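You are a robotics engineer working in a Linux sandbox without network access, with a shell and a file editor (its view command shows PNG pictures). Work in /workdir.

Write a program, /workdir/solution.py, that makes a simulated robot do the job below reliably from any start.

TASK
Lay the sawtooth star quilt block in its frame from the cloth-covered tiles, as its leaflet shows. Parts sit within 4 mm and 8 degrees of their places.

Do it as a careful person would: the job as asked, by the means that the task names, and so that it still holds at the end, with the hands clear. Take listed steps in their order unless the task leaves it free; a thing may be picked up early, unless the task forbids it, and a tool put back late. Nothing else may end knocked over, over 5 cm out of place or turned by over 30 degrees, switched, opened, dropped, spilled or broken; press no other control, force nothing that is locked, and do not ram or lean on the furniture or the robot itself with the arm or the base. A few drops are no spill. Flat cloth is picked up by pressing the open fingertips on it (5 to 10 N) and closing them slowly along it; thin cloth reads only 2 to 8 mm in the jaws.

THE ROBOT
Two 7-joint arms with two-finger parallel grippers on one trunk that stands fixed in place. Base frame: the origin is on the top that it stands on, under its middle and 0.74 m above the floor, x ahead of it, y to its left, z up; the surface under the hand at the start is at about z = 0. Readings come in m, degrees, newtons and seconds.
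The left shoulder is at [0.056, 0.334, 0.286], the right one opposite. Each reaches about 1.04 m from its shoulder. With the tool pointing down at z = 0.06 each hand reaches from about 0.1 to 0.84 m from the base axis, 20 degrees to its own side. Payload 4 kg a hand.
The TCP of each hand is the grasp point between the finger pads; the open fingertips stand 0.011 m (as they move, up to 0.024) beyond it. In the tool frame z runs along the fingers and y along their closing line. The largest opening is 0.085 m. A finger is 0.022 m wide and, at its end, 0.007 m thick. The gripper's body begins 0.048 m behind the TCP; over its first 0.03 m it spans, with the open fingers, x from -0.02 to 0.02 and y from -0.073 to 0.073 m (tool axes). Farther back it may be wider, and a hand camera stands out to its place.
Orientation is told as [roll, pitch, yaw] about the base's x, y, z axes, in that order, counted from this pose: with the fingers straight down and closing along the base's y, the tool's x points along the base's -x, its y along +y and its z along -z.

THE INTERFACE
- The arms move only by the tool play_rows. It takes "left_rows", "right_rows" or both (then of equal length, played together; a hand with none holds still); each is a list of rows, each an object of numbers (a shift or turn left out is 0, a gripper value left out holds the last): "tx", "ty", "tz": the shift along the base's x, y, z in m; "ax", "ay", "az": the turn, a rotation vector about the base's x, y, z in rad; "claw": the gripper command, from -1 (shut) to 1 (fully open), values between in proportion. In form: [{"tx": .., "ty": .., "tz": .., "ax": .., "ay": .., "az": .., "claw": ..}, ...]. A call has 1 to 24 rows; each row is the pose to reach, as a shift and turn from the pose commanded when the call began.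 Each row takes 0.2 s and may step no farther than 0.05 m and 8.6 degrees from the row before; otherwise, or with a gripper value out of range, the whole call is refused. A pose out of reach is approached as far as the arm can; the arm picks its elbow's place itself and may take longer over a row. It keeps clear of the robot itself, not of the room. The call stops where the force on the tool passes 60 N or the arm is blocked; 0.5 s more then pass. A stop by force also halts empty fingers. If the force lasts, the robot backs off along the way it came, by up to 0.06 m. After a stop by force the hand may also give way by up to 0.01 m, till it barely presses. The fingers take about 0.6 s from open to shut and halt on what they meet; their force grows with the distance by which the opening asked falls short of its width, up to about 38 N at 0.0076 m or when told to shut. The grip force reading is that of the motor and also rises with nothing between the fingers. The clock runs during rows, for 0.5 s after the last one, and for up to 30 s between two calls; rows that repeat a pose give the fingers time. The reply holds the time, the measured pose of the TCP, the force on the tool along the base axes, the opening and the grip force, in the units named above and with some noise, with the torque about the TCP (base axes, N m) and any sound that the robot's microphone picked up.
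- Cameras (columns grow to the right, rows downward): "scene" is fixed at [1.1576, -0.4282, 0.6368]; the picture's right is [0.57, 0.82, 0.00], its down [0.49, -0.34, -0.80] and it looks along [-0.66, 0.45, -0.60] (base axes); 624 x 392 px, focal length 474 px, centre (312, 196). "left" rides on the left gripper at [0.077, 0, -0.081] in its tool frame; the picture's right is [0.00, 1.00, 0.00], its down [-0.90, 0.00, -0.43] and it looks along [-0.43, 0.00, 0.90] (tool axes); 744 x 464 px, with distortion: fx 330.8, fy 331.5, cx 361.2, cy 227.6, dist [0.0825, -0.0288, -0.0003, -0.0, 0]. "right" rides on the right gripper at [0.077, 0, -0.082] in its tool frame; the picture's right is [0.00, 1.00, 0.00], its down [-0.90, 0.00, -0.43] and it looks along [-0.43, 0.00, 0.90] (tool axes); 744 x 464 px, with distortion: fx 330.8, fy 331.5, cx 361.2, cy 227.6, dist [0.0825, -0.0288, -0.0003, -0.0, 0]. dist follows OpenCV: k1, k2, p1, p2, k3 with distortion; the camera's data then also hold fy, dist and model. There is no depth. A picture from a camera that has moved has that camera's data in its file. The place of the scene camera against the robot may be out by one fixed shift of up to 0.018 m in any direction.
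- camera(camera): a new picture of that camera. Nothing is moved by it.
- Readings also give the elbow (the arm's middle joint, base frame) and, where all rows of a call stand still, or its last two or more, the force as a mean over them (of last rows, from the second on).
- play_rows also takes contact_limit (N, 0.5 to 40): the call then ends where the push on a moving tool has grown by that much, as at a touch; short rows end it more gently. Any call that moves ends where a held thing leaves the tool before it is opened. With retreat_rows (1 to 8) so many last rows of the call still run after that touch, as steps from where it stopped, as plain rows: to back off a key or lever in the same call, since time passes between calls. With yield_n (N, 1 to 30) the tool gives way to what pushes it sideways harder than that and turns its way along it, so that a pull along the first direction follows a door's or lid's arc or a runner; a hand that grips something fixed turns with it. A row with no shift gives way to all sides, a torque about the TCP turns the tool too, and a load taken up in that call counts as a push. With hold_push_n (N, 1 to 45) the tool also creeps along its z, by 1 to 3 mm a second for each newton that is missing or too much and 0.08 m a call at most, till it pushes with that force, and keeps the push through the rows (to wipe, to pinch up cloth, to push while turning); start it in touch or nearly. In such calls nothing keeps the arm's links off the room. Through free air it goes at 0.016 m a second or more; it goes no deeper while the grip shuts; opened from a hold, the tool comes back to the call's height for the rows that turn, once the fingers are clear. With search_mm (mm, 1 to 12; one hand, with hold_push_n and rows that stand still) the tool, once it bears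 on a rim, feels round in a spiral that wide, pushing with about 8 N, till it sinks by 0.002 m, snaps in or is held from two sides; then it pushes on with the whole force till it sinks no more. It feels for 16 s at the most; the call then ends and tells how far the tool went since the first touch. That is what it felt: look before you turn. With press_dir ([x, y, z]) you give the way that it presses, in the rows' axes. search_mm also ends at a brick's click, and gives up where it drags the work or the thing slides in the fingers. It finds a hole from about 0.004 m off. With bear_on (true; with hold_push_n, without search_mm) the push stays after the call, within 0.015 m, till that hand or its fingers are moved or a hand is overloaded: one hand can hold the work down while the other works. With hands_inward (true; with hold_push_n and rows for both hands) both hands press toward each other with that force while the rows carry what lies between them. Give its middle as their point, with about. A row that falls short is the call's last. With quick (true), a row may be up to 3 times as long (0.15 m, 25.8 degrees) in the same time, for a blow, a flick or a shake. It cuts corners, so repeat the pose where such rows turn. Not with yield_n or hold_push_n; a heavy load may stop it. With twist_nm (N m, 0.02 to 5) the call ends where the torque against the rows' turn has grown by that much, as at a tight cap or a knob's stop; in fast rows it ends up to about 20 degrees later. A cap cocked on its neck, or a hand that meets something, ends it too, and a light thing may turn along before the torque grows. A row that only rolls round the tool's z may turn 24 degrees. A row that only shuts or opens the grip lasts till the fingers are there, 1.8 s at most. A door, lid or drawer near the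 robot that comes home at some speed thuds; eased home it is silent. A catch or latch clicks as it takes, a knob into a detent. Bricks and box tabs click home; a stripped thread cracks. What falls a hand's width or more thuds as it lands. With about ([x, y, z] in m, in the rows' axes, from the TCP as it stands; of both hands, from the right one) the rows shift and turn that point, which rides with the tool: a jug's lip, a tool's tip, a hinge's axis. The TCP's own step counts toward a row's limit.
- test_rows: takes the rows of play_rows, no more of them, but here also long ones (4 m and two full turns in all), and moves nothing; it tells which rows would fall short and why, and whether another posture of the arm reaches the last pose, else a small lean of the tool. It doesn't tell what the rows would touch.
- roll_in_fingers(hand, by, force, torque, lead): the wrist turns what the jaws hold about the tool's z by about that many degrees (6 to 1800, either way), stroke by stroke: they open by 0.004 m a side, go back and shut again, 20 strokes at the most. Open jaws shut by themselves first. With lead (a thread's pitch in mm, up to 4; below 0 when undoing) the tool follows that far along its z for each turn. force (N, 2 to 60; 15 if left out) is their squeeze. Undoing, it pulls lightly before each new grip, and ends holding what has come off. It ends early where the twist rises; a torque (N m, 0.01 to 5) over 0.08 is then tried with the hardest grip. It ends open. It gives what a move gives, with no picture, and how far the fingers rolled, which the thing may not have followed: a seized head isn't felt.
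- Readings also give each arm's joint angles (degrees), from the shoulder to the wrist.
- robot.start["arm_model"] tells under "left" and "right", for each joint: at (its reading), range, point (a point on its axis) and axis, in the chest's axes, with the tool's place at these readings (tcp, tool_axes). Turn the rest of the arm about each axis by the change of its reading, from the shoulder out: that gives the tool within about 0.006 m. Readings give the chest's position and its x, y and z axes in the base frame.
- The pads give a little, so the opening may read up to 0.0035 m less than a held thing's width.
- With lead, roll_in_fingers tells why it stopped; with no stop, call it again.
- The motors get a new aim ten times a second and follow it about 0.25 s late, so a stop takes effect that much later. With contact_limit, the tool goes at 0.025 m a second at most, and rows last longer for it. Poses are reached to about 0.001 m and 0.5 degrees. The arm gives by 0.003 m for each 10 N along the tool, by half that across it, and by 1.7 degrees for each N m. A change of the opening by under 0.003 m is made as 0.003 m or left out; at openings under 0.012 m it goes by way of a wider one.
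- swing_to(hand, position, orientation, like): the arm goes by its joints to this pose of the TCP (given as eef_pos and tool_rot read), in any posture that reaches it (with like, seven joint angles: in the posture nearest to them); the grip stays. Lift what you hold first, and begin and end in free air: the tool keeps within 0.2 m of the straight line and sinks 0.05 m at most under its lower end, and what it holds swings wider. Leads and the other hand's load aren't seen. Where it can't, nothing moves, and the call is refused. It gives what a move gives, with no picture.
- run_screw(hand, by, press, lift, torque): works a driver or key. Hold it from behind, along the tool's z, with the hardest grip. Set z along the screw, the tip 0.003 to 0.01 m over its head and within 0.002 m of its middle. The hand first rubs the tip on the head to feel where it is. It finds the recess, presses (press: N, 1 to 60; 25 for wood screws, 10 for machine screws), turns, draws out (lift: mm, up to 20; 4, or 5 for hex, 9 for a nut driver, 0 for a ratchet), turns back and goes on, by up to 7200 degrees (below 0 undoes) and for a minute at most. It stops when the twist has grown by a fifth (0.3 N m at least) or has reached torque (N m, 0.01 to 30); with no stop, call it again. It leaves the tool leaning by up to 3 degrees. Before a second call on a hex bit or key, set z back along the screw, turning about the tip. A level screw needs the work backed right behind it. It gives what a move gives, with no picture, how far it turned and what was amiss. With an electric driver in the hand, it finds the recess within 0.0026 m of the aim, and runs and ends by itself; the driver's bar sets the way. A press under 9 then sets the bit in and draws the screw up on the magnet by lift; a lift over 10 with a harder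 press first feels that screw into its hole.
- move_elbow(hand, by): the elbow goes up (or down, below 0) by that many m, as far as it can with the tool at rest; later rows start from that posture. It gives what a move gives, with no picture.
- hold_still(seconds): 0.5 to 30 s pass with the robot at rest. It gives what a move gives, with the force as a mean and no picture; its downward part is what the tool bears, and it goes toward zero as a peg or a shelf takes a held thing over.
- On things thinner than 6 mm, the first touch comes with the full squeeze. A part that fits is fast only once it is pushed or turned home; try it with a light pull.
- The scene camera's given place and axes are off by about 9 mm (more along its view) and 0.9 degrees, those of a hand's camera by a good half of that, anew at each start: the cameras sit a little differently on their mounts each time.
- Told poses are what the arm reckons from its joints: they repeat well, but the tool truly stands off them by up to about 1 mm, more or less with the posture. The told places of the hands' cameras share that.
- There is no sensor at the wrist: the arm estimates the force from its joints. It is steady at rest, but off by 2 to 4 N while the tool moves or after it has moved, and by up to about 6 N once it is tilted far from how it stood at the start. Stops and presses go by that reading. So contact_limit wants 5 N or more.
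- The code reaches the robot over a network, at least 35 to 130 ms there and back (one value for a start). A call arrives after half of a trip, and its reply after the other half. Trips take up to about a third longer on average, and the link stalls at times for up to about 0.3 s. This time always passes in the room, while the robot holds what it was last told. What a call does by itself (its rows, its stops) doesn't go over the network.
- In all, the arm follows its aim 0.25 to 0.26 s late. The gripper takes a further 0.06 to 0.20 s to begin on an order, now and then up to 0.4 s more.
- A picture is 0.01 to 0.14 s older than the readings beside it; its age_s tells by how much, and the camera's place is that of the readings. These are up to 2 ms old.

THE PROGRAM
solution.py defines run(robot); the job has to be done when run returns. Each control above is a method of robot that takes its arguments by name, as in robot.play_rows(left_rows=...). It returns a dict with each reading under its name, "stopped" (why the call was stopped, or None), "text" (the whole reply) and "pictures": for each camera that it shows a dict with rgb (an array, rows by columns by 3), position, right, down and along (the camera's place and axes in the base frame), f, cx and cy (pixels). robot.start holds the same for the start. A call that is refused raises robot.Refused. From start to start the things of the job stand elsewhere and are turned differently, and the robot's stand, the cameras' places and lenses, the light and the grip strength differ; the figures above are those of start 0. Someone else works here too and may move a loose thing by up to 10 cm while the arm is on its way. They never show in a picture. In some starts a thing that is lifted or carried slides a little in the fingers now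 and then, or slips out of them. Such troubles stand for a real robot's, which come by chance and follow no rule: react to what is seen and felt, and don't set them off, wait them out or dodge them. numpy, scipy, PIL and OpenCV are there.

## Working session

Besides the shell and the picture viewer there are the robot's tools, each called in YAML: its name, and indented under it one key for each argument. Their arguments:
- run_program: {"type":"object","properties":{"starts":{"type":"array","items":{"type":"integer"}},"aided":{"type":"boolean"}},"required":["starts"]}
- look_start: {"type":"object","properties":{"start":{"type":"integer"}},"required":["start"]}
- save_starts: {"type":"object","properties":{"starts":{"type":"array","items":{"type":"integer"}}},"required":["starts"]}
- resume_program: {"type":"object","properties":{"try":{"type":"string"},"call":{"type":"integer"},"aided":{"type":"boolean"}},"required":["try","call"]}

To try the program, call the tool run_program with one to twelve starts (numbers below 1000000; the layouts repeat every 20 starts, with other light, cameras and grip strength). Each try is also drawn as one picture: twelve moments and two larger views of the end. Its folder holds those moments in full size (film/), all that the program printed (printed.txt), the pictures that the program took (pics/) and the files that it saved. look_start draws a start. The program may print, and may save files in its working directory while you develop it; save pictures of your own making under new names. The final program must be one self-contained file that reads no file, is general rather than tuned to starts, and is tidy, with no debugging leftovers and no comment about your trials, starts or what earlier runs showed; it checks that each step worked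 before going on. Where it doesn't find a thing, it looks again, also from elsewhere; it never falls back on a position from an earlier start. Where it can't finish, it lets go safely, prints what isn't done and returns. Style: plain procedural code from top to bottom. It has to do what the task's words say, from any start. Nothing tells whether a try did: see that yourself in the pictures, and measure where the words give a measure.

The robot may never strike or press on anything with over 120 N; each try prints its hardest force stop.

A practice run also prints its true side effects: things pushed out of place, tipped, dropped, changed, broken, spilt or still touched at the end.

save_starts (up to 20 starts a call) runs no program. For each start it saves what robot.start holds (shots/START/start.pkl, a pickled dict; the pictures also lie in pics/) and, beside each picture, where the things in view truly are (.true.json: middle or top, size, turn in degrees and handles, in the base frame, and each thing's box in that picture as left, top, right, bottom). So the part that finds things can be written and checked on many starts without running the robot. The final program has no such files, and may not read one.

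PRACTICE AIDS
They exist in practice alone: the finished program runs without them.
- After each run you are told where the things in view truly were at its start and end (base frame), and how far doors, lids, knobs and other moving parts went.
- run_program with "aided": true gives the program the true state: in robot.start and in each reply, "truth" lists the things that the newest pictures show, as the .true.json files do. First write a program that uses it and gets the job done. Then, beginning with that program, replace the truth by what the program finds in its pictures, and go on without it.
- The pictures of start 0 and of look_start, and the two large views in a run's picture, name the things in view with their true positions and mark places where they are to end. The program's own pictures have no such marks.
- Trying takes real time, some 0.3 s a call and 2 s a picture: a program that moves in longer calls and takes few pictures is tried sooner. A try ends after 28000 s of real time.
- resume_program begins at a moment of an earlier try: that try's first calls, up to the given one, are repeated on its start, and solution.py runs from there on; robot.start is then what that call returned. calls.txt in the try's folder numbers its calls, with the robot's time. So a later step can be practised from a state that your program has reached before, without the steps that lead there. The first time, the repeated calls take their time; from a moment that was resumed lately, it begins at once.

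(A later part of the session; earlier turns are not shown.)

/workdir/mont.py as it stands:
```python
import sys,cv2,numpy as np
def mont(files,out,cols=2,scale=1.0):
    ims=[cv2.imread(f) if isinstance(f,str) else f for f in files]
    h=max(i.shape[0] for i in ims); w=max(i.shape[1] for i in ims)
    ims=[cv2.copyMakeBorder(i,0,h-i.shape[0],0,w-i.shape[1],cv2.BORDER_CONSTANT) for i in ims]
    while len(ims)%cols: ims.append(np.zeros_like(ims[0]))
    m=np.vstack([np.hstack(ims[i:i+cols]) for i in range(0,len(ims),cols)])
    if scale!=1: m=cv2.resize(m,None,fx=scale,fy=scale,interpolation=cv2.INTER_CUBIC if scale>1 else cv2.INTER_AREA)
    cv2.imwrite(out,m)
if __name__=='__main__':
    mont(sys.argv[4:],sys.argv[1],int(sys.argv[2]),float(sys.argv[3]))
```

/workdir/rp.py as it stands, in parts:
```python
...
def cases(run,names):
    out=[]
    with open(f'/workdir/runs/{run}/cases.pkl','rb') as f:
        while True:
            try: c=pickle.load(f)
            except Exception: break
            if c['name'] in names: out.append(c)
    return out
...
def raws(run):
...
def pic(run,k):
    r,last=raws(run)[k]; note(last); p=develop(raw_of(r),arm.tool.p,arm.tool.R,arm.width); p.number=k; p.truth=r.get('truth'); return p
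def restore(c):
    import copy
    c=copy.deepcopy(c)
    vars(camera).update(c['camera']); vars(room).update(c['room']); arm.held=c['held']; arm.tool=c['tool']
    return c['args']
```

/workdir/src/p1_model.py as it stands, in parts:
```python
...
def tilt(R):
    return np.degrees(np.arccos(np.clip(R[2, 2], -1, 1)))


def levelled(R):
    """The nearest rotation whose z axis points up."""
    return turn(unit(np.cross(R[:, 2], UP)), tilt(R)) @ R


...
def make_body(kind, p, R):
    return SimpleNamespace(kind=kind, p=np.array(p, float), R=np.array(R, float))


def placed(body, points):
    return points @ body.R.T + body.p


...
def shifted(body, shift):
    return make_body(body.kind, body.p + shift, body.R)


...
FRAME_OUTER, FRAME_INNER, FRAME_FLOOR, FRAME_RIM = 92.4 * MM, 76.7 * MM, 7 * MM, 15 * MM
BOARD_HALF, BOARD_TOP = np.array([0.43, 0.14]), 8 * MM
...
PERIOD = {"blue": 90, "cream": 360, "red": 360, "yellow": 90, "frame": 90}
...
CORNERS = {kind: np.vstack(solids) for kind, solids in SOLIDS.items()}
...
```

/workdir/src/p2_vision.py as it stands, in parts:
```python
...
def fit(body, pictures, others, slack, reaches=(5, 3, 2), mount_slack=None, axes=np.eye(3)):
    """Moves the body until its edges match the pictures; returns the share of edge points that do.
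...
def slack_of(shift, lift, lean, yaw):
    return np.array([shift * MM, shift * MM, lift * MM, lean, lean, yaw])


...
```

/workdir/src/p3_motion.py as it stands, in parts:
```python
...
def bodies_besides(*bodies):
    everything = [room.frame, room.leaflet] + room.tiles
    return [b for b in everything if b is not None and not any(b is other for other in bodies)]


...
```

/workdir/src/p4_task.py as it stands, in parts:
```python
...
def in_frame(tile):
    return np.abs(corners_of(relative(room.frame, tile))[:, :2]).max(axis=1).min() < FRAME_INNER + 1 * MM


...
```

```bash
cd /workdir; sed -n 1,330p src/p4_task.py
```

```text
# ---------------------------------------------------------------- looking about

# Tool positions, yaws, leans and bearings from which the table is searched.
SURVEY = [(0.42, -0.05, 0, 0, 0), (0.3, -0.12, 0, 0, 0), (0.22, -0.06, 0, 15, 180), (0.21, 0.08, 30, 20, 170),
          (0.36, 0.06, -30, 0, 0), (0.58, -0.08, 0, 0, 0), (0.68, 0.04, 0, 15, 25), (0.8, -0.1, 0, 30, 15),
          (0.82, 0.05, 20, 40, 25)]
WIDER_SURVEY = [(0.85, -0.22, 0, 35, 5), (0.62, -0.24, 0, 0, 0), (0.4, -0.26, 30, 0, 0), (0.26, -0.16, 90, 0, 0),
                (0.22, 0.12, 80, 20, 130), (0.42, 0.08, 20, 10, 70), (0.6, 0.08, 40, 15, 50), (0.78, 0.12, 30, 40, 35)]


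def survey(stations):
    return [look() for x, y, *direction in stations if travel(tool_pose([x, y, 0.2], pointing(*direction)), OPEN)]


def look_at(target, distance, count):
    """Pictures of a point from so many different directions."""
    pictures, around = [], obstacles(target)
    sight = unit(np.array([-0.25, 0, 1]))
    poses = [tool_pose(target - R @ (CAMERA_PLACE + sight * distance), R)
             for R in (pointing(yaw, lean) for yaw in range(0, 360, 20) for lean in (-25, -10, 5, 20, 35, 50))]
    poses = [pose for pose in poses if joint_room(pose) > 8 and clearance(pose, OPEN, around) > 0.02]
    for _ in range(count + 4):
        fresh = [pose for pose in poses if all(unit(target - p.p) @ pose.R @ sight < 0.9 for p in pictures)]
        if len(pictures) == count or not fresh:
            break
        pose = min(fresh, key=lambda pose: effort(arm.tool, pose) + 2 * tilt(pose.R @ DOWN))
        poses = [other for other in poses if other is not pose]
        if travel(pose, OPEN):
            pictures.append(look())
    return pictures


def effort(start, goal):
    return np.abs(joint_angles(goal) - joint_angles(start))[[0, 3, 4, 5, 6]].sum()


def find_and_calibrate():
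    """Finds the frame and corrects the camera on it; returns the pictures taken."""
    for x, y in ((0.53, 0.03), (0.36, 0.03), (0.68, 0.0), (0.53, -0.12)):
        if not travel(tool_pose([x, y, 0.21], pointing(90)), OPEN):
            continue
        pictures = [look()]
        frame = find_frame(pictures[0], np.array([x, y, 0]), 0.18)
        if frame is None:
            continue
        for dx, dy, z, *direction in ((0.02, -0.03, 0.15, 135), (-0.03, 0.01, 0.14, 50), (0.03, -0.05, 0.16, 10, 25),
                                      (-0.01, 0.01, 0.14, -35), (-0.03, -0.04, 0.15, -90, 15, 135)):
            if travel(tool_pose(frame.p * [1, 1, 0] + [dx, dy, z], pointing(*direction))):
                pictures.append(look())
        if calibrate(frame, pictures):
            room.frame = frame
            return pictures
    raise Setback("the frame was not found")


def missing(kind):
    return COUNT[kind] - sum(tile.kind == kind for tile in room.tiles)


def remember(tile):
    tile.refused, tile.inspected = [], False
    room.tiles.append(tile)


def add_missing_tiles(pictures):
    """Looks for the tiles whose places aren't known: first in the open slots, then everywhere."""
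    for slot in open_slots():
        tile, others = compose(room.frame, slot.snug), bodies_besides()
        if missing(slot.kind) and not any(same_place(tile, other) for other in room.tiles):
            views = views_of(tile, pictures, others)
            if views and agreement(tile, views[0], others)[0] > 0.35:
                rate(tile, views, others, slack_of(1.5, 1, 2, 3))
                if tile.quality > 0.62:
                    remember(tile)
    for kind in ("yellow", "red", "blue", "cream"):
        for tile in find_tiles(kind, missing(kind), pictures, bodies_besides()) if missing(kind) else []:
            remember(tile)


def forget(tile):
    room.tiles = [other for other in room.tiles if other is not tile]


def forget_absent_tiles(picture):
    for tile in room.tiles:
        if np.linalg.norm(tile.p - picture.p) < 0.35:
            colours, in_view = agreement(tile, picture, bodies_besides(tile) + held_tile())
            if in_view > 0.7 and colours < 0.1:
                forget(tile)


def look_again(target, count=2):
    """Brings what is known of the tiles around a point up to date."""
    pictures = look_at(np.r_[target[:2], 0.015], 0.24, count)
    for picture in pictures:
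        if gap(target, room.frame.p) < 0.12:
            measure_frame(picture)
        forget_absent_tiles(picture)
    add_missing_tiles(pictures)


def inspect(tile):
    """Takes a close look from several sides at a tile whose pose is in doubt."""
    pictures = look_at(placed(tile, PLATE * UP), 0.19, 3)
    forget(tile)
    known = len(room.tiles)
    add_missing_tiles(pictures)
    for found in room.tiles[known:]:
        found.inspected = True


def in_frame(tile):
    return np.abs(corners_of(relative(room.frame, tile))[:, :2]).max(axis=1).min() < FRAME_INNER + 1 * MM


def measure_frame(picture):
    """Corrects the frame's pose, and with it that of the tiles in it. Tells whether it was seen."""
    others = [body for body in room.tiles] + held_tile()
    frame = shifted(room.frame, 0)
    if fit(frame, [picture], others, slack_of(2, 0.3, 0.01, 1), (6, 4, 2, 2)) < 0.5:
        frame = find_frame(picture, room.frame.p, 0.12)
        if frame is None or fit(frame, [picture], held_tile(), slack_of(5, 0.3, 0.01, 3), (12, 8, 5, 3, 2)) < 0.5:
            return False
        frame.R = nearest_twin("frame", frame.R, room.frame.R)
    frame.p[2], frame.R = BOARD_TOP, levelled(frame.R)
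    for tile in filter(in_frame, room.tiles):
        moved = compose(frame, relative(room.frame, tile))
        tile.p, tile.R = moved.p, moved.R
    room.frame = frame
    return True


def sits_in(tile, slot):
    if tile.kind != slot.kind:
        return False
    own = relative(room.frame, tile)
    return (np.linalg.norm(own.p - slot.p) < 3 * MM and tilt(own.R) < 4
            and angle(nearest_twin(tile.kind, own.R, slot.R).T @ slot.R) < 5.5)


def open_slots():
    return [slot for slot in SLOTS if not any(sits_in(tile, slot) for tile in room.tiles)]


def loose_tiles():
    return [tile for tile in room.tiles if not any(sits_in(tile, slot) for slot in SLOTS)]


# ---------------------------------------------------------------- choosing a grasp

GAPE = 21 * MM          # the opening with which the fingers go round a knob or a plate
STAND_OFF = 0.05        # from a grasp back to where its picture is taken
CARRY_HEIGHT = 0.056    # of a carried tile's lowest corner


def make_grasp(tip, R, part, cost):
    """A tool pose in a tile's axes, from the place of the shut fingertips."""
    grasp = tool_pose(tip - R[:, 2] * finger_reach(2 * KNOB_RADIUS), R)
    grasp.part, grasp.cost = part, cost
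    return grasp


def knob_grasps(leans):
    """Grasps of the knob, leaning about the line along which the fingers close."""
    for lean in leans:
        s, c = np.sin(np.radians(lean)), np.cos(np.radians(lean))
        for beyond, higher in [(min(abs(lean) / 7, 6), 0)] if abs(lean) <= 50 else [(2.5, 0), (5, 0), (2.5, 4), (5, 4)]:
            tip = np.array([np.sign(lean) * beyond, 0, 11.5 + 11 * abs(s) + higher]) * MM
            if abs(lean) > 50 and beyond + 6 * c < 3.5 and higher:
                continue
            for yaw in range(0, 360, 10):
                cost = 0.6 * abs(lean) + 3 * higher + (abs(lean) > 50) * 4 * (5 - beyond)
                yield make_grasp(turn(UP, yaw) @ tip, pointing(yaw, lean), "knob", cost)


def plate_grasps(tile):
    """Grasps of the plate by its faces, beside the knob, for a tile that lies on its side."""
    cells = ground_grid([0, 0], [0.04, 0.04], 1.5 * MM, PLATE / 2).reshape(-1, 3)
    cells = cells[(cells @ PLANES[tile.kind][0][:, :3].T + PLANES[tile.kind][0][:, 3]).max(axis=1) < 0]
    for heading in range(0, 360, 10):
        z = turn(UP, heading) @ EX
        if (tile.R @ z)[2] > -0.6:
            continue
        for y in (UP, -UP):
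            R = np.c_[np.cross(y, z), y, z]
            own = (cells - PLATE / 2 * UP) @ R
            first = own[:, 2].min()
            for across, deep in ((a * MM, d * MM) for a in (-20, -14, -7, 0, 7, 14, 20) for d in (7, 11, 15, 19, 23)):
                area = np.sum((np.abs(own[:, 0] - across) < 10.5 * MM) & (own[:, 2] < first + deep)) * 1.5 ** 2
                if area > 45 and np.hypot(max(abs(across) - 11 * MM, 0), min(first + deep, 0)) > KNOB_RADIUS + 1.5 * MM:
                    yield make_grasp(PLATE / 2 * UP + R @ [across, 0, first + deep], R, "plate", 4000 / area)


def backed_off(pose, distance=STAND_OFF):
    return shifted(pose, -distance * pose.R[:, 2])


def lifted(pose, held, height=CARRY_HEIGHT):
    """The pose, raised or lowered till the held tile's lowest corner is at this height."""
    return shifted(pose, UP * (height - corners_of(compose(pose, held))[:, 2].min()))


def around_tile(tile, part):
    """The obstacles for a grasp of this part of a tile, with the rest of the tile among them."""
    around, cloud = obstacles(tile.p, tile), CLOUD[tile.kind]
    rest = cloud[:-len(KNOB_CLOUD)] if part == "knob" else KNOB_CLOUD
    around.cloud = np.r_[around.cloud, placed(tile, rest)]
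    return around


def pose_cost(pose, held, around, width):
    """The cost of taking up or setting down a tile in this tool pose; infinite where it can't be done."""
    joints = joint_room(pose)
    if joints > 2:
        joints = min(joints, joint_room(backed_off(pose)), joint_room(lifted(pose, held)))
    if joints <= 2:
        return np.inf
    free = clearance(pose, width, around)
    if free < 1 * MM:
        return np.inf
    return 250 / joints + 100 * MM / min(free, 6 * MM) + 0.4 * tilt(pose.R @ DOWN)


def possible_grasps(tile, grasps):
    """Those of the grasps that fit the tile where it lies, each with its cost, the cheapest first."""
    around = {part: around_tile(tile, part) for part in ("knob", "plate")}
    found = []
    for grasp in grasps:
        pose = compose(tile, grasp)
        if tilt(pose.R @ DOWN) > 62 or any(angle(pose.R.T @ R) < 14 for R in tile.refused):
            continue
        grasp.held = relative(grasp, make_body(tile.kind, np.zeros(3), np.eye(3)))
        grasp.cost += pose_cost(pose, grasp.held, around[grasp.part], GAPE) + 0.03 * effort(arm.tool, pose)
        grasp.cost += 2 * max(0, 15 - 100 * gap(pose.p - 0.2 * pose.R[:, 2], room.post.p) + 10)
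        if grasp.cost < np.inf:
            found.append(grasp)
    return sorted(found, key=lambda grasp: grasp.cost)


def holding(target, held):
    """The tool pose that puts the held tile at the target."""
    R = target.R @ held.R.T
    return tool_pose(target.p - R @ held.p, R)


def plan_laying(tile, slots):
    """The best grasp with which the tile goes straight into one of the slots, and that slot's pose."""
    if tilt(tile.R) > 50:
        return None
    around, best, least = obstacles(room.frame.p, tile), None, np.inf
    targets = [(slot, turn(UP, a)) for slot in slots for a in range(0, 360, PERIOD[tile.kind])]
    for grasp in possible_grasps(tile, knob_grasps((0, -10, 10, -20, 20, -30, 30, 40))):
        if grasp.cost + 25 > least:
            break
        for slot, twist in targets:
            pose = compose(room.frame, compose(make_body("tool", slot.p, slot.R @ twist), grasp))
            cost = grasp.cost + pose_cost(pose, grasp.held, around, 18 * MM) + 0.03 * effort(compose(tile, grasp), pose)
            if cost < least:
                best, least = (grasp, slot), cost
    return best


def free_spots(tile):
    """Level places on the table or the board with room around them, the handiest first."""
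    spots = []
    for p in ground_grid([0.55, -0.06], [0.3, 0.18], 0.06, 0).reshape(-1, 3):
        levels = [ground_height(p + np.r_[offset, 0]) for offset in circle(0.055, 8)]
        crowded = any(gap(p, other.p) < 0.1 for other in room.tiles if other is not tile)
        if min(levels) == max(levels) and not crowded and gap(p, room.frame.p) > 0.18 and on_table(p - 0.06 * EY):
            spots.append(p + levels[0] * UP)
    return sorted(spots, key=lambda p: gap(p, [0.5, -0.18]))


def plan_setting_down(held, spots, tile=None):
    """The cost and the tool pose for setting a held tile down so that it ends as upright as may be."""
    axis = held.R[:, 2]
    best, least = None, np.inf
    for spot in spots[:14]:
        around = obstacles(spot, tile)
        for lean in sorted({min(tilt(DOWN @ held.R), limit) for limit in (0, 45, 52, 58)}, reverse=True):
            posture = turn(unit(np.cross(DOWN @ axis, UP)), lean) @ DOWN
            slant = tilt(posture @ held.R)
            base = 100 * gap(spot, [0.5, -0.18]) + (slant if slant < 38 else 150 if lean == 0 else np.inf)
            for yaw in range(0, 360, 20) if base < least else ():
                R = turn(UP, yaw) @ posture
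                pose = lifted(tool_pose(spot - R @ held.p, R), held, spot[2])
                cost = base + pose_cost(pose, held, around, GAPE) + 0.05 * effort(arm.tool, pose)
                if cost < least:
                    best, least = pose, cost
        if best is not None and least < 100 * gap(spot, [0.5, -0.18]) + 110:
            break
    return least, best


def plan_restaging(tile):
    """The best grasp with which to take the tile to a free spot and leave it more upright there."""
    leans = (0, 15, 30, 45, 55) if tilt(tile.R) < 50 else (30, 45, 60, 75, 90)
    grasps = list(knob_grasps(sorted({sign * lean for lean in leans for sign in (-1, 1)})))
    grasps = possible_grasps(tile, grasps + (list(plate_grasps(tile)) if tilt(tile.R) > 50 else []))
    spots, best, least, tried = free_spots(tile), None, np.inf, set()
    for grasp in grasps:
        style = (grasp.part, *np.round(grasp.held.R[:, 2] * 10), round(corners_of(grasp.held)[:, 2].max() / 0.01))
        if grasp.cost + 40 > least or len(tried) == 12:
            break
        if style not in tried:
            tried.add(style)
            cost = grasp.cost + plan_setting_down(grasp.held, spots, tile)[0]
            if cost < least:
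                best, least = grasp, cost
    return best


# ---------------------------------------------------------------- taking up and setting down

def take_hold(tile, grasp):
    """Looks at the tile from close by and grips it. Returns False where the plan has to be made anew."""
    planned = compose(tile, grasp)
    if not travel(backed_off(planned), GAPE, then=planned):
        tile.refused.append(planned.R)
        return False
    picture = look()
    if in_frame(tile):
        measure_frame(picture)
    others = bodies_besides(tile)
    fit(tile, [picture], others, slack_of(2, 1.5, 4, 5), (7, 5))
    rate(tile, [picture], others, slack_of(1.5, 1, 3, 4))
    if tile.quality < 0.5:
        forget(tile)
```

```bash
cd /workdir; sed -n 331,622p src/p4_task.py; cat tail.py
```

```text
        look_again(tile.p)
        return False
    forget_absent_tiles(picture)
    goal = compose(tile, grasp)
    if gap(goal.p, planned.p) > 6 * MM or clearance(goal, GAPE, around_tile(tile, grasp.part)) < 0:
        tile.refused.append(planned.R)
        return False

    move(backed_off(goal, 0.03), goal, touch=8)
    if np.linalg.norm(arm.tool.p - goal.p) > 2.5 * MM:
        tile.refused.append(goal.R)
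        tile.inspected, tile.quality = False, 0
        raise Setback("the fingers met something on the way to the tile")
    set_fingers(0)
    thickness = 2 * KNOB_RADIUS if grasp.part == "knob" else PLATE
    if abs(arm.width - thickness) > 2.5 * MM:
        tile.refused.append(goal.R)
        tile.inspected, tile.quality = False, 0
        raise Setback("the fingers did not shut on the tile as they should")
    arm.held = relative(arm.tool, tile)
    forget(tile)
    return True


def measure_held_tile(picture):
    """Corrects the held tile's pose in the hand. Tells whether it was seen clearly.

    The pads let the tile move only in their own plane and turn about its knob. That it has slid
    or tipped in them is believed only if the picture then matches clearly better.
    """
    expected, closing = compose(picture.tool, arm.held), picture.tool.R[:, 1]
    along = expected.R[:, 2] if abs(arm.held.R[1, 2]) < 0.7 else -picture.tool.R[:, 2]
    along = unit(along - closing * (closing @ along))
    axes, pinch = np.c_[np.cross(closing, along), closing, along], placed(expected, 19 * MM * UP)
    firm, loose = np.array([1.5 * MM, 0.6 * MM, 0.15 * MM, 0.1, 0.15, 4]), np.array([2 * MM, 0.6 * MM, 1 * MM, 0.3, 3, 4])
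    best, most = None, 0
    for slack, slide, tip, spin in [(firm, 0, 0, 0), *product([loose], (0, 3, 7), (0, -12, 12), (0, -12, 12))]:
        R = turn(closing, tip) @ turn(along, spin)
        tile = make_body(expected.kind, pinch + R @ (expected.p - pinch) - slide * MM * along, R @ expected.R)
        fit(tile, [picture], [], slack, (6, 4), axes=axes)
        share = fit(tile, [picture], [], slack, (3, 2), axes=axes)
        doubt = 0 if slack is firm else 0.1 + 15 * abs((tile.p - expected.p) @ along) + 0.004 * angle(tile.R @ expected.R.T)
        if share - doubt > most:
            best, most = tile, share - doubt
        if most > 0.78:
            break
    if most > 0.4:
        arm.held = relative(picture.tool, best)
    return most > 0.4


def let_go(width):
    """Opens the fingers, backs away, and returns the tile where it was left."""
    tile, arm.held = held_tile()[0], None
    set_fingers(width)
    move(backed_off(arm.tool, 5 * MM), backed_off(arm.tool, 0.02), backed_off(arm.tool))
    return tile


def confirm(tile, picture):
    """Notes where a tile lies that has just been left."""
    others = bodies_besides()
    fit(tile, [picture], others, slack_of(1.5, 1, 3, 4), (5, 3))
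    rate(tile, [picture], others, slack_of(1, 1, 2, 3))
    if tile.quality > 0.42:
        remember(tile)
    else:
        look_again(tile.p)


def set_down():
    """Sets the held tile down on a free spot."""
    spots = free_spots(None)
    for _ in range(6):
        pose = plan_setting_down(arm.held, spots)[1]
        if pose is None:
            break
        spot = min(spots, key=lambda p: gap(p, compose(pose, arm.held).p))
        spots = [p for p in spots if p is not spot]
        if not travel(lifted(pose, arm.held), then=pose):
            continue
        picture = look()
        measure_held_tile(picture)
        ground = spot + np.c_[np.r_[circle(0.02), circle(0.04)], np.zeros(32)]
        seen = labels_at(labels_without(picture, held_tile()), project(picture, ground))
        if np.sum(np.isin(seen, [RED, BLUE, YELLOW, WOOD, BROWN])) > 2:
            continue
        move(lifted(pose, arm.held, spot[2] - 1 * MM), touch=6)
        confirm(let_go(GAPE + 4 * MM), look())
        return
    raise Setback("there is no free spot to set the tile down")


def room_in(slot):
    """The pose near the slot at which a tile has most room to go down, and its gaps to the other slots' tiles."""
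    def outline(body):
        return placed(body, SOLIDS[body.kind][0][:len(OUTLINE[body.kind])])[:, :2]

    shifts = ground_grid([0, 0], [3 * MM, 3 * MM], 0.2 * MM, 0).reshape(-1, 3)
    own = outline(slot) + shifts[:, None, :2]
    tiles, gaps = list(filter(in_frame, room.tiles)), [FRAME_INNER - np.abs(own).max(axis=(1, 2))]
    for tile in tiles:
        other = outline(relative(room.frame, tile))
        sides = np.r_[own[0] - np.roll(own[0], 1, axis=0), other - np.roll(other, 1, axis=0)]
        axes = unit(sides[:, ::-1] * [1, -1]).T
        gaps.append(np.maximum((own @ axes).min(axis=1) - (other @ axes).max(axis=0),
                               (other @ axes).min(axis=0) - (own @ axes).max(axis=1)).max(axis=1))
    best = np.argmax(np.minimum(np.min(gaps, axis=0), 2.2 * MM) - 0.1 * np.linalg.norm(shifts, axis=1))
    return shifted(slot, shifts[best]), list(zip(np.array(gaps)[1:, best], tiles))


def offset_from(tile, target):
    """How far the tile's corners are at most from where they would be at this pose in the frame."""
    own = relative(room.frame, tile)
    own.R = nearest_twin(own.kind, own.R, target.R)
    return np.linalg.norm(corners_of(own) - corners_of(target), axis=1).max()


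def crowding_tile(slots):
    """The laid tile, with its own slot, that most needs a nudge to make room in these slots."""
    found = [(offset_from(tile, home.snug), tile, home) for slot in slots for space, tile in room_in(slot)[1]
             for home in SLOTS if space < (1.4 if slot.misses else 0.7) * MM and home.nudges < 2 and sits_in(tile, home)]
    offset, *worst = max(found, key=lambda entry: entry[0], default=[0])
    return worst if offset > 1.1 * MM else None


def slot_pose(target, height, like):
    """The tool pose that holds the tile this high over a pose in the frame, turned most like the given one."""
    goal = compose(room.frame, shifted(target, height * UP))
    goal.R = nearest_twin(goal.kind, goal.R, like.R @ arm.held.R)
    return holding(goal, arm.held)


def seat(target, like):
    """Slides the held tile, just over the frame's floor, to its pose there and leaves it."""
    move(slot_pose(target, 1.5 * MM, like), slot_pose(target, -0.5 * MM, like), touch=7)
    tile = let_go(18 * MM)
    picture = look()
    measure_frame(picture)
    tile.p[2] = BOARD_TOP + FRAME_FLOOR
    confirm(tile, picture)


def lay(slot):
    """Lays the held tile in its slot; where it won't go in, it is set down beside the frame."""
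    around = obstacles(room.frame.p)
    poses = [holding(compose(room.frame, make_body(slot.kind, slot.p, slot.R @ turn(UP, a))), arm.held)
             for a in range(0, 360, PERIOD[slot.kind])]
    pose = min(poses, key=lambda pose: pose_cost(pose, arm.held, around, 18 * MM) + 0.03 * effort(arm.tool, pose))
    for _ in range(4):
        if not travel(lifted(pose, arm.held), then=pose):
            break
        picture = look()
        if not (measure_held_tile(picture) and measure_frame(picture)):
            break
        before, pose = pose, slot_pose(slot, 0, pose)
        if clearance(pose, 18 * MM, obstacles(room.frame.p)) < 0:
            break
        if gap(pose.p, before.p) > 0.015:
            continue
        entry = room_in(slot)[0]
        move(slot_pose(entry, 0.032, pose), slot_pose(entry, 1.5 * MM, pose), touch=7)
        height = arm.tool.p[2] - pose.p[2]
        if height < 5 * MM:
            seat(entry if slot.kind == "yellow" else slot.snug, pose)
            return
        move(lifted(arm.tool, arm.held))
        slot.misses += 1
        if height > 2 * PLATE:
            break
    set_down()
    measure_block()


def nudge(tile, slot):
    """Shifts a laid tile to its snug pose without taking it out."""
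    slot.nudges += 1
    grasps = possible_grasps(tile, knob_grasps((0, -10, 10)))
    if grasps and take_hold(tile, grasps[0]):
        seat(slot.snug, arm.tool)


# ---------------------------------------------------------------- the job

def work_on(slots):
    """Takes one step toward filling these slots: lays a tile, makes one easier to take, or looks for one."""
    kind = slots[0].kind
    strays = [tile for tile in loose_tiles() if in_frame(tile)]
    tiles = strays or [tile for tile in loose_tiles() if tile.kind == kind]
    if not tiles:
        search(kind)
        return
    crowding = None if strays else crowding_tile(slots)
    if crowding:
        nudge(*crowding)
        return
    for tile in sorted(tiles, key=lambda tile: (tile.kind == kind, len(tile.refused) // 6, gap(tile.p, arm.tool.p))):
        if not tile.inspected and (tile.quality < 0.7 or tilt(tile.R) > 40):
            inspect(tile)
            return
        plan = plan_laying(tile, slots) if tile.kind == kind and len(strays) < 2 else None
        grasp, slot = plan or (plan_restaging(tile), None)
        if grasp is not None:
            if take_hold(tile, grasp):
                move(shifted(arm.command, 4 * MM * UP), shifted(arm.command, 14 * MM * UP), lifted(arm.command, arm.held))
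                set_down() if slot is None else lay(slot)
            return
    for tile in tiles:
        tile.refused, tile.inspected, tile.quality = [], False, 0
    raise Setback(f"no {kind} tile can be taken")


def search(kind):
    """Looks over the whole table until a loose tile of this kind turns up."""
    for stations in (SURVEY, WIDER_SURVEY):
        pictures = survey(stations)
        for picture in pictures:
            forget_absent_tiles(picture)
        add_missing_tiles(pictures)
        if any(tile.kind == kind for tile in loose_tiles()):
            return
    raise Setback(f"a {kind} tile is nowhere to be seen")


def measure_block():
    """Measures the frame and all tiles in it anew. Tells whether the frame was seen."""
    pictures = look_at(room.frame.p, 0.21, 2)
    if not pictures or not measure_frame(pictures[0]):
        return False
    for tile in list(filter(in_frame, room.tiles)):
        others = bodies_besides(tile)
        rate(tile, views_of(tile, pictures, others) or pictures, others, slack_of(1, 1, 2, 3))
        if tile.quality < 0.45:
            forget(tile)
    add_missing_tiles(pictures)
    return True


def recover():
    """Frees the hand after a setback and looks at the place where it happened."""
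    place = arm.tool.p + 0.025 * arm.tool.R[:, 2]
    if arm.held is not None and arm.width > 4 * MM:
        move(shifted(arm.tool, UP * max(lifted(arm.tool, arm.held).p[2] - arm.tool.p[2], 0)))
        set_down()
        return
    arm.held = None
    if arm.width < GAPE - 3 * MM:
        set_fingers(GAPE)
    if place[2] < CARRY_HEIGHT:
        move(backed_off(arm.tool))
    look_again(place)


def withdraw():
    """Lets go of what the hand may still hold, on the table, and takes the hand clear."""
    if arm.held is not None:
        move(lifted(arm.tool, arm.held, -1 * MM), touch=6)
        let_go(GAPE)
    if not travel(tool_pose([0.42, -0.2, 0.22], pointing(20)), OPEN):
        move(backed_off(arm.tool, 0.08))


def run(robot):
    arm.robot, arm.held = robot, None
    note(robot.start)
    arm.command = arm.tool
    park_left_arm()
    pictures = find_and_calibrate() + survey(SURVEY)
    room.table = find_table(pictures)
    room.board = find_board(pictures, room.frame)
    room.leaflet = find_leaflet(pictures, room.board)
    add_missing_tiles(pictures)

    done, setbacks, troubled = False, 0, False
    for _ in range(120):
        try:
            slots = open_slots()
            if troubled:
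                recover()
            elif slots:
                work_on([slot for slot in slots if slot.kind == slots[0].kind])
            else:
                done = measure_block() and not open_slots()
            troubled = False
        except Setback as setback:
            print("Setback:", setback)
            setbacks, troubled = setbacks + 1, True
        if done or setbacks > 14:
            break
    withdraw()
    if not done:
        print("Not done. Tiles not in place:", ", ".join(slot.kind for slot in open_slots()))


# ================================================================ development logging
import pickle, time, traceback
_log = None
_t0 = time.time()


def L(*a):
    t = arm.reading["time"] if arm.reading else 0
    print(f"[{t:7.1f} n{_rec.n if _rec else 0:4d} pic{_rec.pics if _rec else 0:3d}]", *a, file=_log, flush=True)


def B(b):
    if b is None:
        return "None"
    s = f"{b.kind}({b.p[0]*1000:.1f},{b.p[1]*1000:.1f},{b.p[2]*1000:.1f}"
    if b.kind == "tool":
        lean, yaw = lean_and_yaw(b.R)
        return s + f" yaw{yaw:.0f} lean{np.linalg.norm(lean):.0f})"
    Rl = levelled(b.R) if tilt(b.R) < 170 else b.R
    return s + f" yaw{np.degrees(np.arctan2(Rl[1,0], Rl[0,0])):.1f} tilt{tilt(b.R):.1f}" + (f" q{b.quality:.2f}" if hasattr(b, "quality") else "") + ")"


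def S(v):
    if isinstance(v, SimpleNamespace) and hasattr(v, "kind"):
        return B(v)
    if isinstance(v, SimpleNamespace):
        return "<ns>"
    if isinstance(v, (list, tuple)):
        return "[" + ",".join(S(x) for x in v[:4]) + ("..%d" % len(v) if len(v) > 4 else "") + "]"
    if isinstance(v, np.ndarray):
        return str(np.round(v, 4).tolist())
    if isinstance(v, float):
        return f"{v:.4g}"
    return str(v)


class _Rec:
    def __init__(self, robot):
        self.robot, self.start, self.Refused, self.n, self.pics = robot, robot.start, robot.Refused, 0, 0
        self.file = None if getattr(robot, "replay", False) is True else open("replies.pkl", "wb")
        self.dump("start", {}, robot.start)

    def dump(self, name, kw, reply):
        if self.file is None:
            return
        r = reply
        if isinstance(reply, dict):
            r = dict(reply)
            if name in ("camera", "start"):
                r["pictures"] = {k: dict(v, rgb=cv2.imencode(".png", v["rgb"])[1].tobytes()) for k, v in reply["pictures"].items()}
            else:
                r["pictures"] = {}
        pickle.dump((name, kw, r), self.file)
        self.file.flush()

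    def __getattr__(self, name):
        def call(**kw):
            self.n += 1
            self.pics += name == "camera"
            try:
                reply = getattr(self.robot, name)(**kw)
            except self.Refused as e:
                self.dump(name, kw, str(e))
                L("   REFUSED", name, str(e)[:300])
                raise
            self.dump(name, kw, reply)
            if name == "test_rows" and "every row is in reach" not in reply["text"]:
                L("   test_rows:", reply["text"][:400].replace("\n", " "))
            if name == "play_rows":
                f = reply["right_contact_force"]
                if reply["stopped"] or np.linalg.norm(f) > 8:
                    L("   stop:", reply["stopped"], "F", f, "at", reply["right_eef_pos"])
                if "sound" in reply["text"].lower() or "thud" in reply["text"].lower() or "hear" in reply["text"].lower():
                    L("   TEXT:", reply["text"][:300].replace("\n", " "))
            return reply
        return call


_rec, _depth, _cases = None, [0], None
_develop = develop


def develop(*a):
    picture = _develop(*a)
    picture.number = _rec.pics
    return picture


def _light(v):
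    if isinstance(v, SimpleNamespace):
        if hasattr(v, "rgb"):
            return v.number
        return SimpleNamespace(**{k: _light(x) for k, x in vars(v).items()})
    return [_light(x) for x in v] if isinstance(v, list) else v


def _wrap(name, after=None):
    inner = globals()[name]

    def outer(*a, **k):
        pad = "  " * _depth[0]
        L(pad + ">", name, *[S(x) for x in a])
        _depth[0] += 1
        if name in ("measure_held_tile", "confirm", "measure_frame", "take_hold", "add_missing_tiles", "lay", "set_down", "measure_block", "work_on"):
            pickle.dump(dict(name=name, n=_rec.n, pic=_rec.pics, args=[_light(x) for x in a], held=_light(arm.held), tool=_light(arm.tool),
                             room={k: _light(v) for k, v in vars(room).items()}, camera=dict(vars(camera))), _cases)
            _cases.flush()
        t = time.process_time()
        try:
            r = inner(*a, **k)
        except Setback as e:
            L(pad + "!", name, "Setback:", e)
            raise
        finally:
            _depth[0] -= 1
        L(pad + "<", name, S(r), after(*a) if after else "", f"cpu{time.process_time() - t:.1f}")
        return r
    globals()[name] = outer


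def _held(*a):
    h = arm.held
    return "" if h is None else f"held p{np.round(h.p * 1000, 1).tolist()} r{np.round(rotvec(h.R), 1).tolist()} world {B(held_tile()[0])} w{arm.width * 1000:.1f}"


def _own(tile, *a):
    return B(tile) + (" inframe " + B(relative(room.frame, tile)) if in_frame(tile) else "")


for _name, _after in dict(
        find_and_calibrate=lambda: f"{B(room.frame)} cam {S(camera.shift)} {S(rotvec(camera.twist))}",
        add_missing_tiles=lambda *a: f"{len(room.tiles)} tiles: " + " ".join(B(t) for t in loose_tiles()),
        look_again=None, inspect=None, measure_frame=lambda *a: B(room.frame), plan_laying=None, plan_restaging=None,
        nudge=None, seat=None, crowding_tile=None, measure_block=lambda: " ".join(B(relative(room.frame, t)) + f"{t.quality:.2f}" for t in room.tiles if in_frame(t)),
        take_hold=lambda t, g: B(t) + " " + _held(), measure_held_tile=_held, let_go=None, confirm=_own, set_down=None, roomiest_shift=None,
        lay=None, work_on=None, search=None, check_block=None, recover=None, withdraw=None, forget=None,
        travel=lambda *a: B(arm.tool), move=lambda *a: B(arm.tool) + f" F{arm.reading['right_contact_force']}").items():
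    if _name in globals():
        _wrap(_name, _after)
_run = run


def run(robot):
    global _log, _rec, _cases
    _cases = open(robot.casename if getattr(robot, "replay", False) is True else "cases.pkl", "wb")
    _log = open(getattr(robot, "logname", "log.txt") if getattr(robot, "replay", False) is True else "log.txt", "w")
    _rec = _Rec(robot)
    try:
        _run(_rec)
    except BaseException:
        L(traceback.format_exc())
        raise
    finally:
        if room.frame is not None:
            L("END", B(room.frame), "board", B(room.board), "leaflet", B(room.leaflet))
            for t in room.tiles:
                L("   ", _own(t))
        L("real seconds", time.time() - _t0)
```

```bash
cd /workdir; cat rp.py; cat t21.py; cat t25.py; cat lg.sh ev.sh ed.py build.sh; ls runs
```

```text
"""replay helpers: recs(run) -> list of (name, kw, reply); pictures(run) -> {pic number: developed picture} with the run's calibration"""
import pickle, re, glob, cv2, numpy as np
exec(open('/workdir/dev.py').read())
def recs(run):
    out=[]
    with open(f'/workdir/runs/{run}/replies.pkl','rb') as f:
        while True:
            try: out.append(pickle.load(f))
            except Exception: break
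    return out
def raw_of(r):
    raw=dict(r['pictures']['right']); raw['rgb']=cv2.imdecode(np.frombuffer(raw['rgb'],np.uint8),cv2.IMREAD_UNCHANGED); return raw
def setup(run):
    log=open(f'/workdir/runs/{run}/log.txt').read()
    m=re.search(r'cam (\[.*?\]) (\[.*?\])',log)
    camera.shift=np.array(eval(m.group(1))); camera.twist=turn(eval(m.group(2)),1); camera.felt=None
    return log
def pictures(run,wanted):
    setup(run); out={}; k=0
    for name,kw,r in recs(run):
        if not isinstance(r,dict): continue
        if 'right_eef_pos' in r and name!='test_rows': note(r)
        if name=='camera':
            k+=1
            if k in wanted or k==1:
                out[k]=develop(raw_of(r),arm.tool.p,arm.tool.R,arm.width); out[k].reading=arm.reading
    return out
def held_from(line):
    m=re.search(r'held p(\[.*?\]) r(\[.*?\]) world (\w+)',line)
    return make_body(m.group(3),np.array(eval(m.group(1)))/1000,turn(eval(m.group(2)),1))
def cases(run,names):
    out=[]
    with open(f'/workdir/runs/{run}/cases.pkl','rb') as f:
        while True:
            try: c=pickle.load(f)
            except Exception: break
            if c['name'] in names: out.append(c)
    return out
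_cache={}
def raws(run):
    if run not in _cache:
        _cache.clear(); out={}; k=0
        for name,kw,r in recs(run):
            if not isinstance(r,dict): continue
            if 'right_eef_pos' in r and name!='test_rows': last=r
            if name=='camera': k+=1; out[k]=(r,last)
        _cache[run]=out
    return _cache[run]
def pic(run,k):
    r,last=raws(run)[k]; note(last); p=develop(raw_of(r),arm.tool.p,arm.tool.R,arm.width); p.number=k; p.truth=r.get('truth'); return p
def restore(c):
    import copy
    c=copy.deepcopy(c)
    vars(camera).update(c['camera']); vars(room).update(c['room']); arm.held=c['held']; arm.tool=c['tool']
    return c['args']
import sys
exec(open('rp.py').read())
R=recs(sys.argv[1])
for n in range(int(sys.argv[2]),int(sys.argv[3])+1):
    name,kw,r=R[n]
    rows=kw.get('right_rows')
    print(n,name,len(rows) if rows else '',{k:round(v,4) for k,v in rows[-1].items()} if rows else kw, {k:v for k,v in kw.items() if k!='right_rows'} if rows else '')
    if isinstance(r,dict) and name=='play_rows': print('     ',r['time'],r['right_eef_pos'],r['right_tool_rot'],r['right_contact_force'],r['right_width'],r['right_joint angles'],r['stopped'], r['text'][:150].split('time:')[0].replace('\n',' ') if len(sys.argv)<5 else r['text'])
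# in-hand truth against the grasp's expectation and the fit
import sys
exec(open('rp.py').read())
names={'large square tile':'yellow','small square tile':'blue','small triangle tile':'red','large triangle tile':'cream'}
def mid(b): return placed(b,(CORNERS[b.kind].min(0)+CORNERS[b.kind].max(0))/2)
def err(b,t):
    return np.round((mid(b)-t['centre'])*1e3,1), round((np.degrees(np.arctan2(b.R[1,0],b.R[0,0]))-t['yaw']+PERIOD[b.kind]/2)%PERIOD[b.kind]-PERIOD[b.kind]/2,1), round(tilt(b.R),1)
for run in sys.argv[1:]:
    E=[]
    for c in cases(run,['measure_held_tile']):
        restore(c); p=pic(run,c['args'][0]); e=compose(p.tool,arm.held)
        T=[t for t in p.truth or [] if names.get(t['name'])==e.kind and np.linalg.norm(mid(e)-t['centre'])<0.02]
        ok=measure_held_tile(p); f=compose(p.tool,arm.held)
        if not T:
            if not ok: print(run,p.number,e.kind,'no truth',ok)
            continue
        a,b=err(e,T[0]),err(f,T[0]); E.append([*a[0],a[1],*b[0],b[1]])
        if not ok or np.abs(b[0]).max()>1.6 or abs(b[1])>1.5 or abs(b[2]-T[0]['tilt'])>2.5 or np.abs(a[0]).max()>2 or abs(a[1])>2 or abs(a[2]-T[0]['tilt'])>2.5:
            print(run,p.number,e.kind,f'lean{tilt(DOWN@arm.held.R):.0f}',ok,'expected',*a,'| fit',*b,'| true tilt',T[0]['tilt'])
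    print(run,len(E),'mean',np.round(np.mean(E,0),1),'sd',np.round(np.std(E,0),1))
#!/bin/bash
# lg.sh run_dir [from] [to]: compact log
grep -vE '> (travel|move|settle|forget|measure_|roomiest|let_go|confirm|plan_|crowding|seat|work_on|add_missing)|< (travel True|crowding_tile None|seat|move|settle|forget|work_on|lay |roomiest|measure_frame True|look_again|recover|set_down|inspect|search)' runs/$1/log.txt | sed -e 's/stopped in row \([0-9]*\) (right hand): the force on the tool changed by as much as was asked; the commanded pose now lies on the row.s line, as far along as the tool got/touch row \1/' -e 's/ cpu0\.[0-9]//' -e 's/  */ /g' | awk -v a=${2:-0} -v b=${3:-99999} '{t=$2; if ($1!="[") t=substr($1,2); if (t+0>=a && t+0<=b) print}' | cut -c1-${4:-200}
#!/bin/bash
# ev.sh run...: only the unusual events
for r in "$@"; do echo "=== $r"; ./lg.sh $r 50 9999 ${W:-175} | grep -vE '> (take_hold|lay |recover)|< (plan_laying \[|plan_restaging t|let_go|take_hold True|measure_held_tile True|confirm|withdraw|nudge|add_missing|measure_block)|! (lay|work_on|move|travel|set_down)|^\[ *[0-9.]* n *[0-9]* pic *[0-9]*\] (blue|red|cream|yellow)|END|withdraw|real sec|stop: touch|measure_block' ; done
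def sub(path,pairs):
    s=open(path).read()
    for a,b in pairs:
        assert s.count(a)==1,(path,a,s.count(a))
        s=s.replace(a,b)
    open(path,'w').write(s)
def func(path,name,new):
    import re
    s=open(path).read()
    m=re.search(r'^def '+name+r'\(.*?(?=^\S|\Z)',s,re.S|re.M) if 0 else re.search(r'^def '+name+r'\([^\n]*\n(?:(?:[ \t][^\n]*)?\n)*',s,re.M)
    assert m,name
    tail='\n\n' if m.end()<len(s) else ''
    s=s[:m.start()]+((new.strip('\n')+'\n'+tail) if new else '')+s[m.end():]
    open(path,'w').write(s)
P1,P2,P3,P4=['/workdir/src/'+x for x in ('p1_model.py','p2_vision.py','p3_motion.py','p4_task.py')]
#!/bin/bash
# build.sh [final]
cd /workdir
if [ "$1" = final ]; then cat src/p*.py > solution.py; else cat src/p*.py tail.py > solution.py; fi
python -c "import ast;ast.parse(open('solution.py').read())" && wc -l solution.py
002_start0
003_start0
004_start0
005_start0
005_start11
005_start12
005_start18
005_start2
005_start4
006_start1
006_start3
007_start1
007_start3
008_start0
008_start2
008_start5
008_start6
008_start7
008_start8
```

```bash
cd /workdir; cat dev.py; cat > t26.py <<'E'
# flat against free fits, for confirm and take_hold cases
import sys
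exec(open('rp.py').read())
names={'large square tile':'yellow','small square tile':'blue','small triangle tile':'red','large triangle tile':'cream'}
def mid(b): return placed(b,(CORNERS[b.kind].min(0)+CORNERS[b.kind].max(0))/2)
def err(b,t):
    return f"{np.round((mid(b)-t['centre'])*1e3,1)} y{(np.degrees(np.arctan2(b.R[1,0],b.R[0,0]))-t['yaw']+PERIOD[b.kind]/2)%PERIOD[b.kind]-PERIOD[b.kind]/2:.1f} t{tilt(b.R):.1f}"
for run in sys.argv[2:]:
    for c in cases(run,[sys.argv[1]]):
        args=restore(c); tile=args[0]
        k=args[1] if sys.argv[1]=='confirm' else c['pic']+1
        if k not in raws(run): continue
        p=pic(run,k)
        if np.linalg.norm(p.p-tile.p)>0.25: continue
        others=[b for b in bodies_besides() if np.linalg.norm(b.p-tile.p)>1e-6]
        T=sorted([t for t in p.truth or [] if names.get(t['name'])==tile.kind and np.linalg.norm(mid(tile)-t['centre'])<0.015],key=lambda t:np.linalg.norm(mid(tile)-t['centre']))
        free=shifted(tile,0); fit(free,[p],others,slack_of(1.5,1,3,4),(5,3)); s1=fit(free,[p],others,slack_of(1,1,2,3),(3,2))
        level=min((0, BOARD_TOP, BOARD_TOP + FRAME_FLOOR), key=lambda z: abs(z - tile.p[2]))
        flat=make_body(tile.kind,[*tile.p[:2],level],levelled(tile.R)); s2=fit(flat,[p],others,slack_of(2,.01,.01,4),(5,3,2,2))
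        print(run[-6:],k,tile.kind,'F' if in_frame(tile) else ' ',f't0 {tilt(tile.R):.0f} free {s1:.2f} flat {s2:.2f}', *(('| free',err(free,T[0]),'| flat',err(flat,T[0]),'| true',T[0]['tilt']) if T else (f't{tilt(free.R):.1f} dz{(free.p[2]-level)*1e3:.1f}',)))
E
timeout 500 python t26.py confirm 008_start6 008_start7
```

```text
import pickle,glob,time,re
from mont import mont
for f in sorted(glob.glob('/workdir/src/p*.py')): exec(compile(open(f).read(),f,'exec'))
np.set_printoptions(precision=4,suppress=True,linewidth=170)
PAL=np.uint8([[128,128,128],[170,170,170],[0,120,0],[30,60,110],[0,0,255],[255,80,0],[0,255,255],[60,170,240],[255,255,255],[40,40,40],[90,0,90]])
def load(st,run='005'):
    s=pickle.load(open(f'/workdir/runs/{run}_start{st}/x_shots.pkl','rb'))
    camera.felt=None; camera.shift=np.zeros(3); camera.twist=np.eye(3)
    k=3 if run=='005' else 0
    P=[develop(x,*x['tool'],x['width']) for x in s[k:]]
    return s,P
def draw(pic,bodies,k=1,col=(0,255,0),box=None):
    im=cv2.resize(pic.rgb[...,::-1],None,fx=k,fy=k,interpolation=cv2.INTER_CUBIC)
    for b in bodies:
        if b.kind=='leaflet':
            cv2.polylines(im,[cv2.convexHull(np.int32(np.clip(project(pic,placed(b,CORNERS['leaflet'])),-1e4,1e4)*k))],True,col); continue
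        X=visible_edges(b,pic,[o for o in bodies if o is not b])[0]
        for q in (project(pic,placed(b,X))+.5)*k: cv2.circle(im,(int(q[0]),int(q[1])),1 if k>1.9 else 0,col,-1)
    if box is not None:
        c,w=box; u=project(pic,c)*k; im=cv2.getRectSubPix(im,(w,w),(float(u[0]),float(u[1])))
    return im
def yaw_of(R): R=levelled(R); return np.degrees(np.arctan2(R[1,0],R[0,0]))
start6 18 blue F t0 0 free 0.98 flat 0.98 | free [-0.1 -0.3  0.3] y-0.3 t0.7 | flat [-0.2 -0.3  0. ] y-0.1 t0.0 | true 0
start6 21 blue F t0 0 free 0.98 flat 0.98 | free [ 0.6 -0.8  0.2] y-0.0 t0.4 | flat [ 0.4 -0.8  0. ] y-0.0 t0.0 | true 0
start6 24 blue F t0 0 free 0.98 flat 0.94 | free [ 1.3 -1.1  0.4] y-0.4 t0.2 | flat [ 1.2 -1.4  0. ] y-0.4 t0.0 | true 0
start6 27 blue F t0 0 free 1.00 flat 1.00 | free [ 0.4 -0.9  0.1] y-0.4 t0.7 | flat [ 0.4 -1.   0. ] y-0.3 t0.0 | true 0
start6 30 cream F t0 0 free 0.88 flat 0.97 | free [ 0.6 -0.5  0.4] y-0.1 t2.8 | flat [ 0.5 -0.8  0. ] y0.0 t0.0 | true 0
start6 33 cream F t0 0 free 0.91 flat 0.94 | free [ 0.4 -0.9  0.1] y0.2 t4.5 | flat [ 0.8 -1.2  0. ] y0.1 t0.0 | true 0
start6 36 cream F t0 0 free 0.89 flat 0.95 | free [ 0.6 -0.8 -0.6] y0.1 t2.6 | flat [ 0.5 -0.6 -0. ] y0.1 t0.0 | true 0
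start6 39 cream F t0 0 free 0.97 flat 0.96 | free [-0.   0.3  0.5] y-0.1 t0.4 | flat [-0.   0.3  0. ] y-0.2 t0.0 | true 0
start6 42 red F t0 0 free 0.95 flat 0.99 t0.6 dz1.2
start6 45 red F t0 0 free 0.85 flat 0.78 | free [-0.1 -1.5  1.4] y0.7 t1.3 | flat [-0.2 -1.2  0. ] y0.8 t0.0 | true 0
start6 48 red F t0 0 free 0.89 flat 0.97 | free [ 1.4 -1.1  1.5] y0.3 t2.2 | flat [ 0.6 -0.9  0. ] y0.0 t0.0 | true 0
start6 55 red   t0 0 free 0.88 flat 0.65 t0.8 dz-4.1
start6 60 blue F t0 0 free 1.00 flat 0.99 | free [ 0.7 -0.4  0.2] y-0.3 t0.5 | flat [ 0.7 -0.5  0. ] y-0.4 t0.0 | true 0
start6 63 red F t0 0 free 0.87 flat 0.63 t1.5 dz1.3
start6 68 red F t0 0 free 0.64 flat 0.56 t3.3 dz-0.5
start6 71 red F t0 0 free 0.92 flat 0.86 | free [ 1.  -0.7  0.8] y-0.0 t1.5 | flat [ 0.8 -0.7  0. ] y-0.2 t0.0 | true 0
start6 74 red F t0 0 free 0.86 flat 0.94 | free [ 0.1 -1.2 -0.2] y0.4 t1.6 | flat [ 0.3 -1.1  0. ] y0.3 t0.0 | true 0
start6 77 red F t0 0 free 0.83 flat 0.70 | free [-0.4 -0.6  0.9] y-1.0 t2.3 | flat [-0.2 -0.6  0. ] y-0.2 t0.0 | true 0
start6 84 red   t0 0 free 0.95 flat 0.99 | free [ 0.6 -0.9  0.1] y-1.0 t1.1 | flat [ 0.6 -0.8  0. ] y-1.1 t0.0 | true 0
start6 89 red F t0 0 free 0.97 flat 0.90 t0.7 dz1.4
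start6 92 red F t0 0 free 0.74 flat 0.82 | free [ 1.3 -0.7  1.9] y-0.5 t2.9 | flat [ 1.8 -0.6  0. ] y0.6 t0.0 | true 0
start6 95 yellow F t0 0 free 0.95 flat 0.96 | free [-0.2  1.7  3.9] y-0.2 t2.4 | flat [ 0.6 -0.2  0. ] y0.1 t0.0 | true 0
start6 115 red F t0 0 free 0.97 flat 0.88 t1.4 dz0.6
start7 18 blue F t0 0 free 0.99 flat 0.99 | free [-0.8  0.1 -0.2] y0.1 t0.8 | flat [-0.8  0.1  0. ] y0.1 t0.0 | true 0
start7 21 blue F t0 0 free 0.95 flat 0.96 | free [-0.8 -0.7  0.1] y-0.5 t0.3 | flat [-0.9 -0.8  0. ] y-0.6 t0.0 | true 0
start7 24 blue F t0 0 free 1.00 flat 0.99 | free [-0.5  0.4  0.2] y0.0 t0.6 | flat [-0.6  0.4  0. ] y-0.0 t0.0 | true 0
start7 27 blue F t0 0 free 0.84 flat 0.92 | free [-0.2 -0.9  0.5] y-0.1 t0.2 | flat [ 0.2 -1.1  0. ] y-0.3 t0.0 | true 0
start7 30 cream F t0 0 free 0.96 flat 0.98 | free [ 0. -0. -0.] y-0.1 t0.2 | flat [ 0. -0.  0.] y-0.2 t0.0 | true 0
start7 33 cream F t0 0 free 0.95 flat 0.96 | free [ 0.3 -0.3 -0.3] y-0.0 t0.5 | flat [ 0.3 -0.3 -0. ] y-0.0 t0.0 | true 0
start7 36 cream F t0 0 free 0.94 flat 0.96 | free [ 0.3 -0.2  0.1] y-0.3 t0.8 | flat [ 0.3 -0.1  0. ] y-0.3 t0.0 | true 0
start7 39 cream   t0 0 free 0.97 flat 0.97 | free [ 0.1 -0.4  0.4] y-0.4 t0.8 | flat [ 0.1 -0.3  0. ] y-0.5 t0.0 | true 0
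start7 42 cream F t0 0 free 0.96 flat 0.95 | free [-0.2 -0.4  0.7] y0.5 t0.5 | flat [ 0.2 -0.6  0. ] y0.2 t0.0 | true 0
start7 45 red F t0 0 free 0.64 flat 0.95 | free [-0.2  1.5  2.1] y-0.7 t5.3 | flat [-0.2  0.3  0. ] y-0.6 t0.0 | true 0
start7 51 red F t0 0 free 0.94 flat 0.90 t2.2 dz0.8
start7 54 red F t0 0 free 0.97 flat 0.76 | free [0.6 0.9 1.9] y0.5 t0.4 | flat [0.  0.2 0. ] y-0.3 t0.0 | true 0
start7 57 red F t0 0 free 0.61 flat 0.64 | free [ 1.2  2.2 -0.3] y1.2 t0.8 | flat [ 1.3  2.2 -0. ] y1.4 t0.0 | true 0
start7 60 red F t0 0 free 0.81 flat 0.62 | free [0.3 0.9 1.4] y1.2 t2.1 | flat [-0.1  0.4  0. ] y-0.2 t0.0 | true 0
start7 63 red F t0 0 free 0.85 flat 0.76 | free [ 0.  -0.3  1.2] y1.2 t3.8 | flat [ 0.1 -0.2  0. ] y0.5 t0.0 | true 0
start7 66 red F t0 0 free 0.98 flat 0.97 | free [-0.5  0.   0.8] y0.0 t1.1 | flat [-0.1 -0.5  0. ] y0.1 t0.0 | true 0
start7 69 red F t0 0 free 0.79 flat 0.63 | free [ 0.5 -0.2  0.6] y1.0 t2.4 | flat [-0.1 -0.3  0. ] y-0.4 t0.0 | true 0
start7 72 red F t0 0 free 0.66 flat 0.69 t2.8 dz0.4
start7 75 yellow F t0 0 free 0.94 flat 0.94 | free [-0.7 -0.4  0.9] y0.1 t0.1 | flat [-0.7 -0.3  0. ] y0.2 t0.0 | true 0
```

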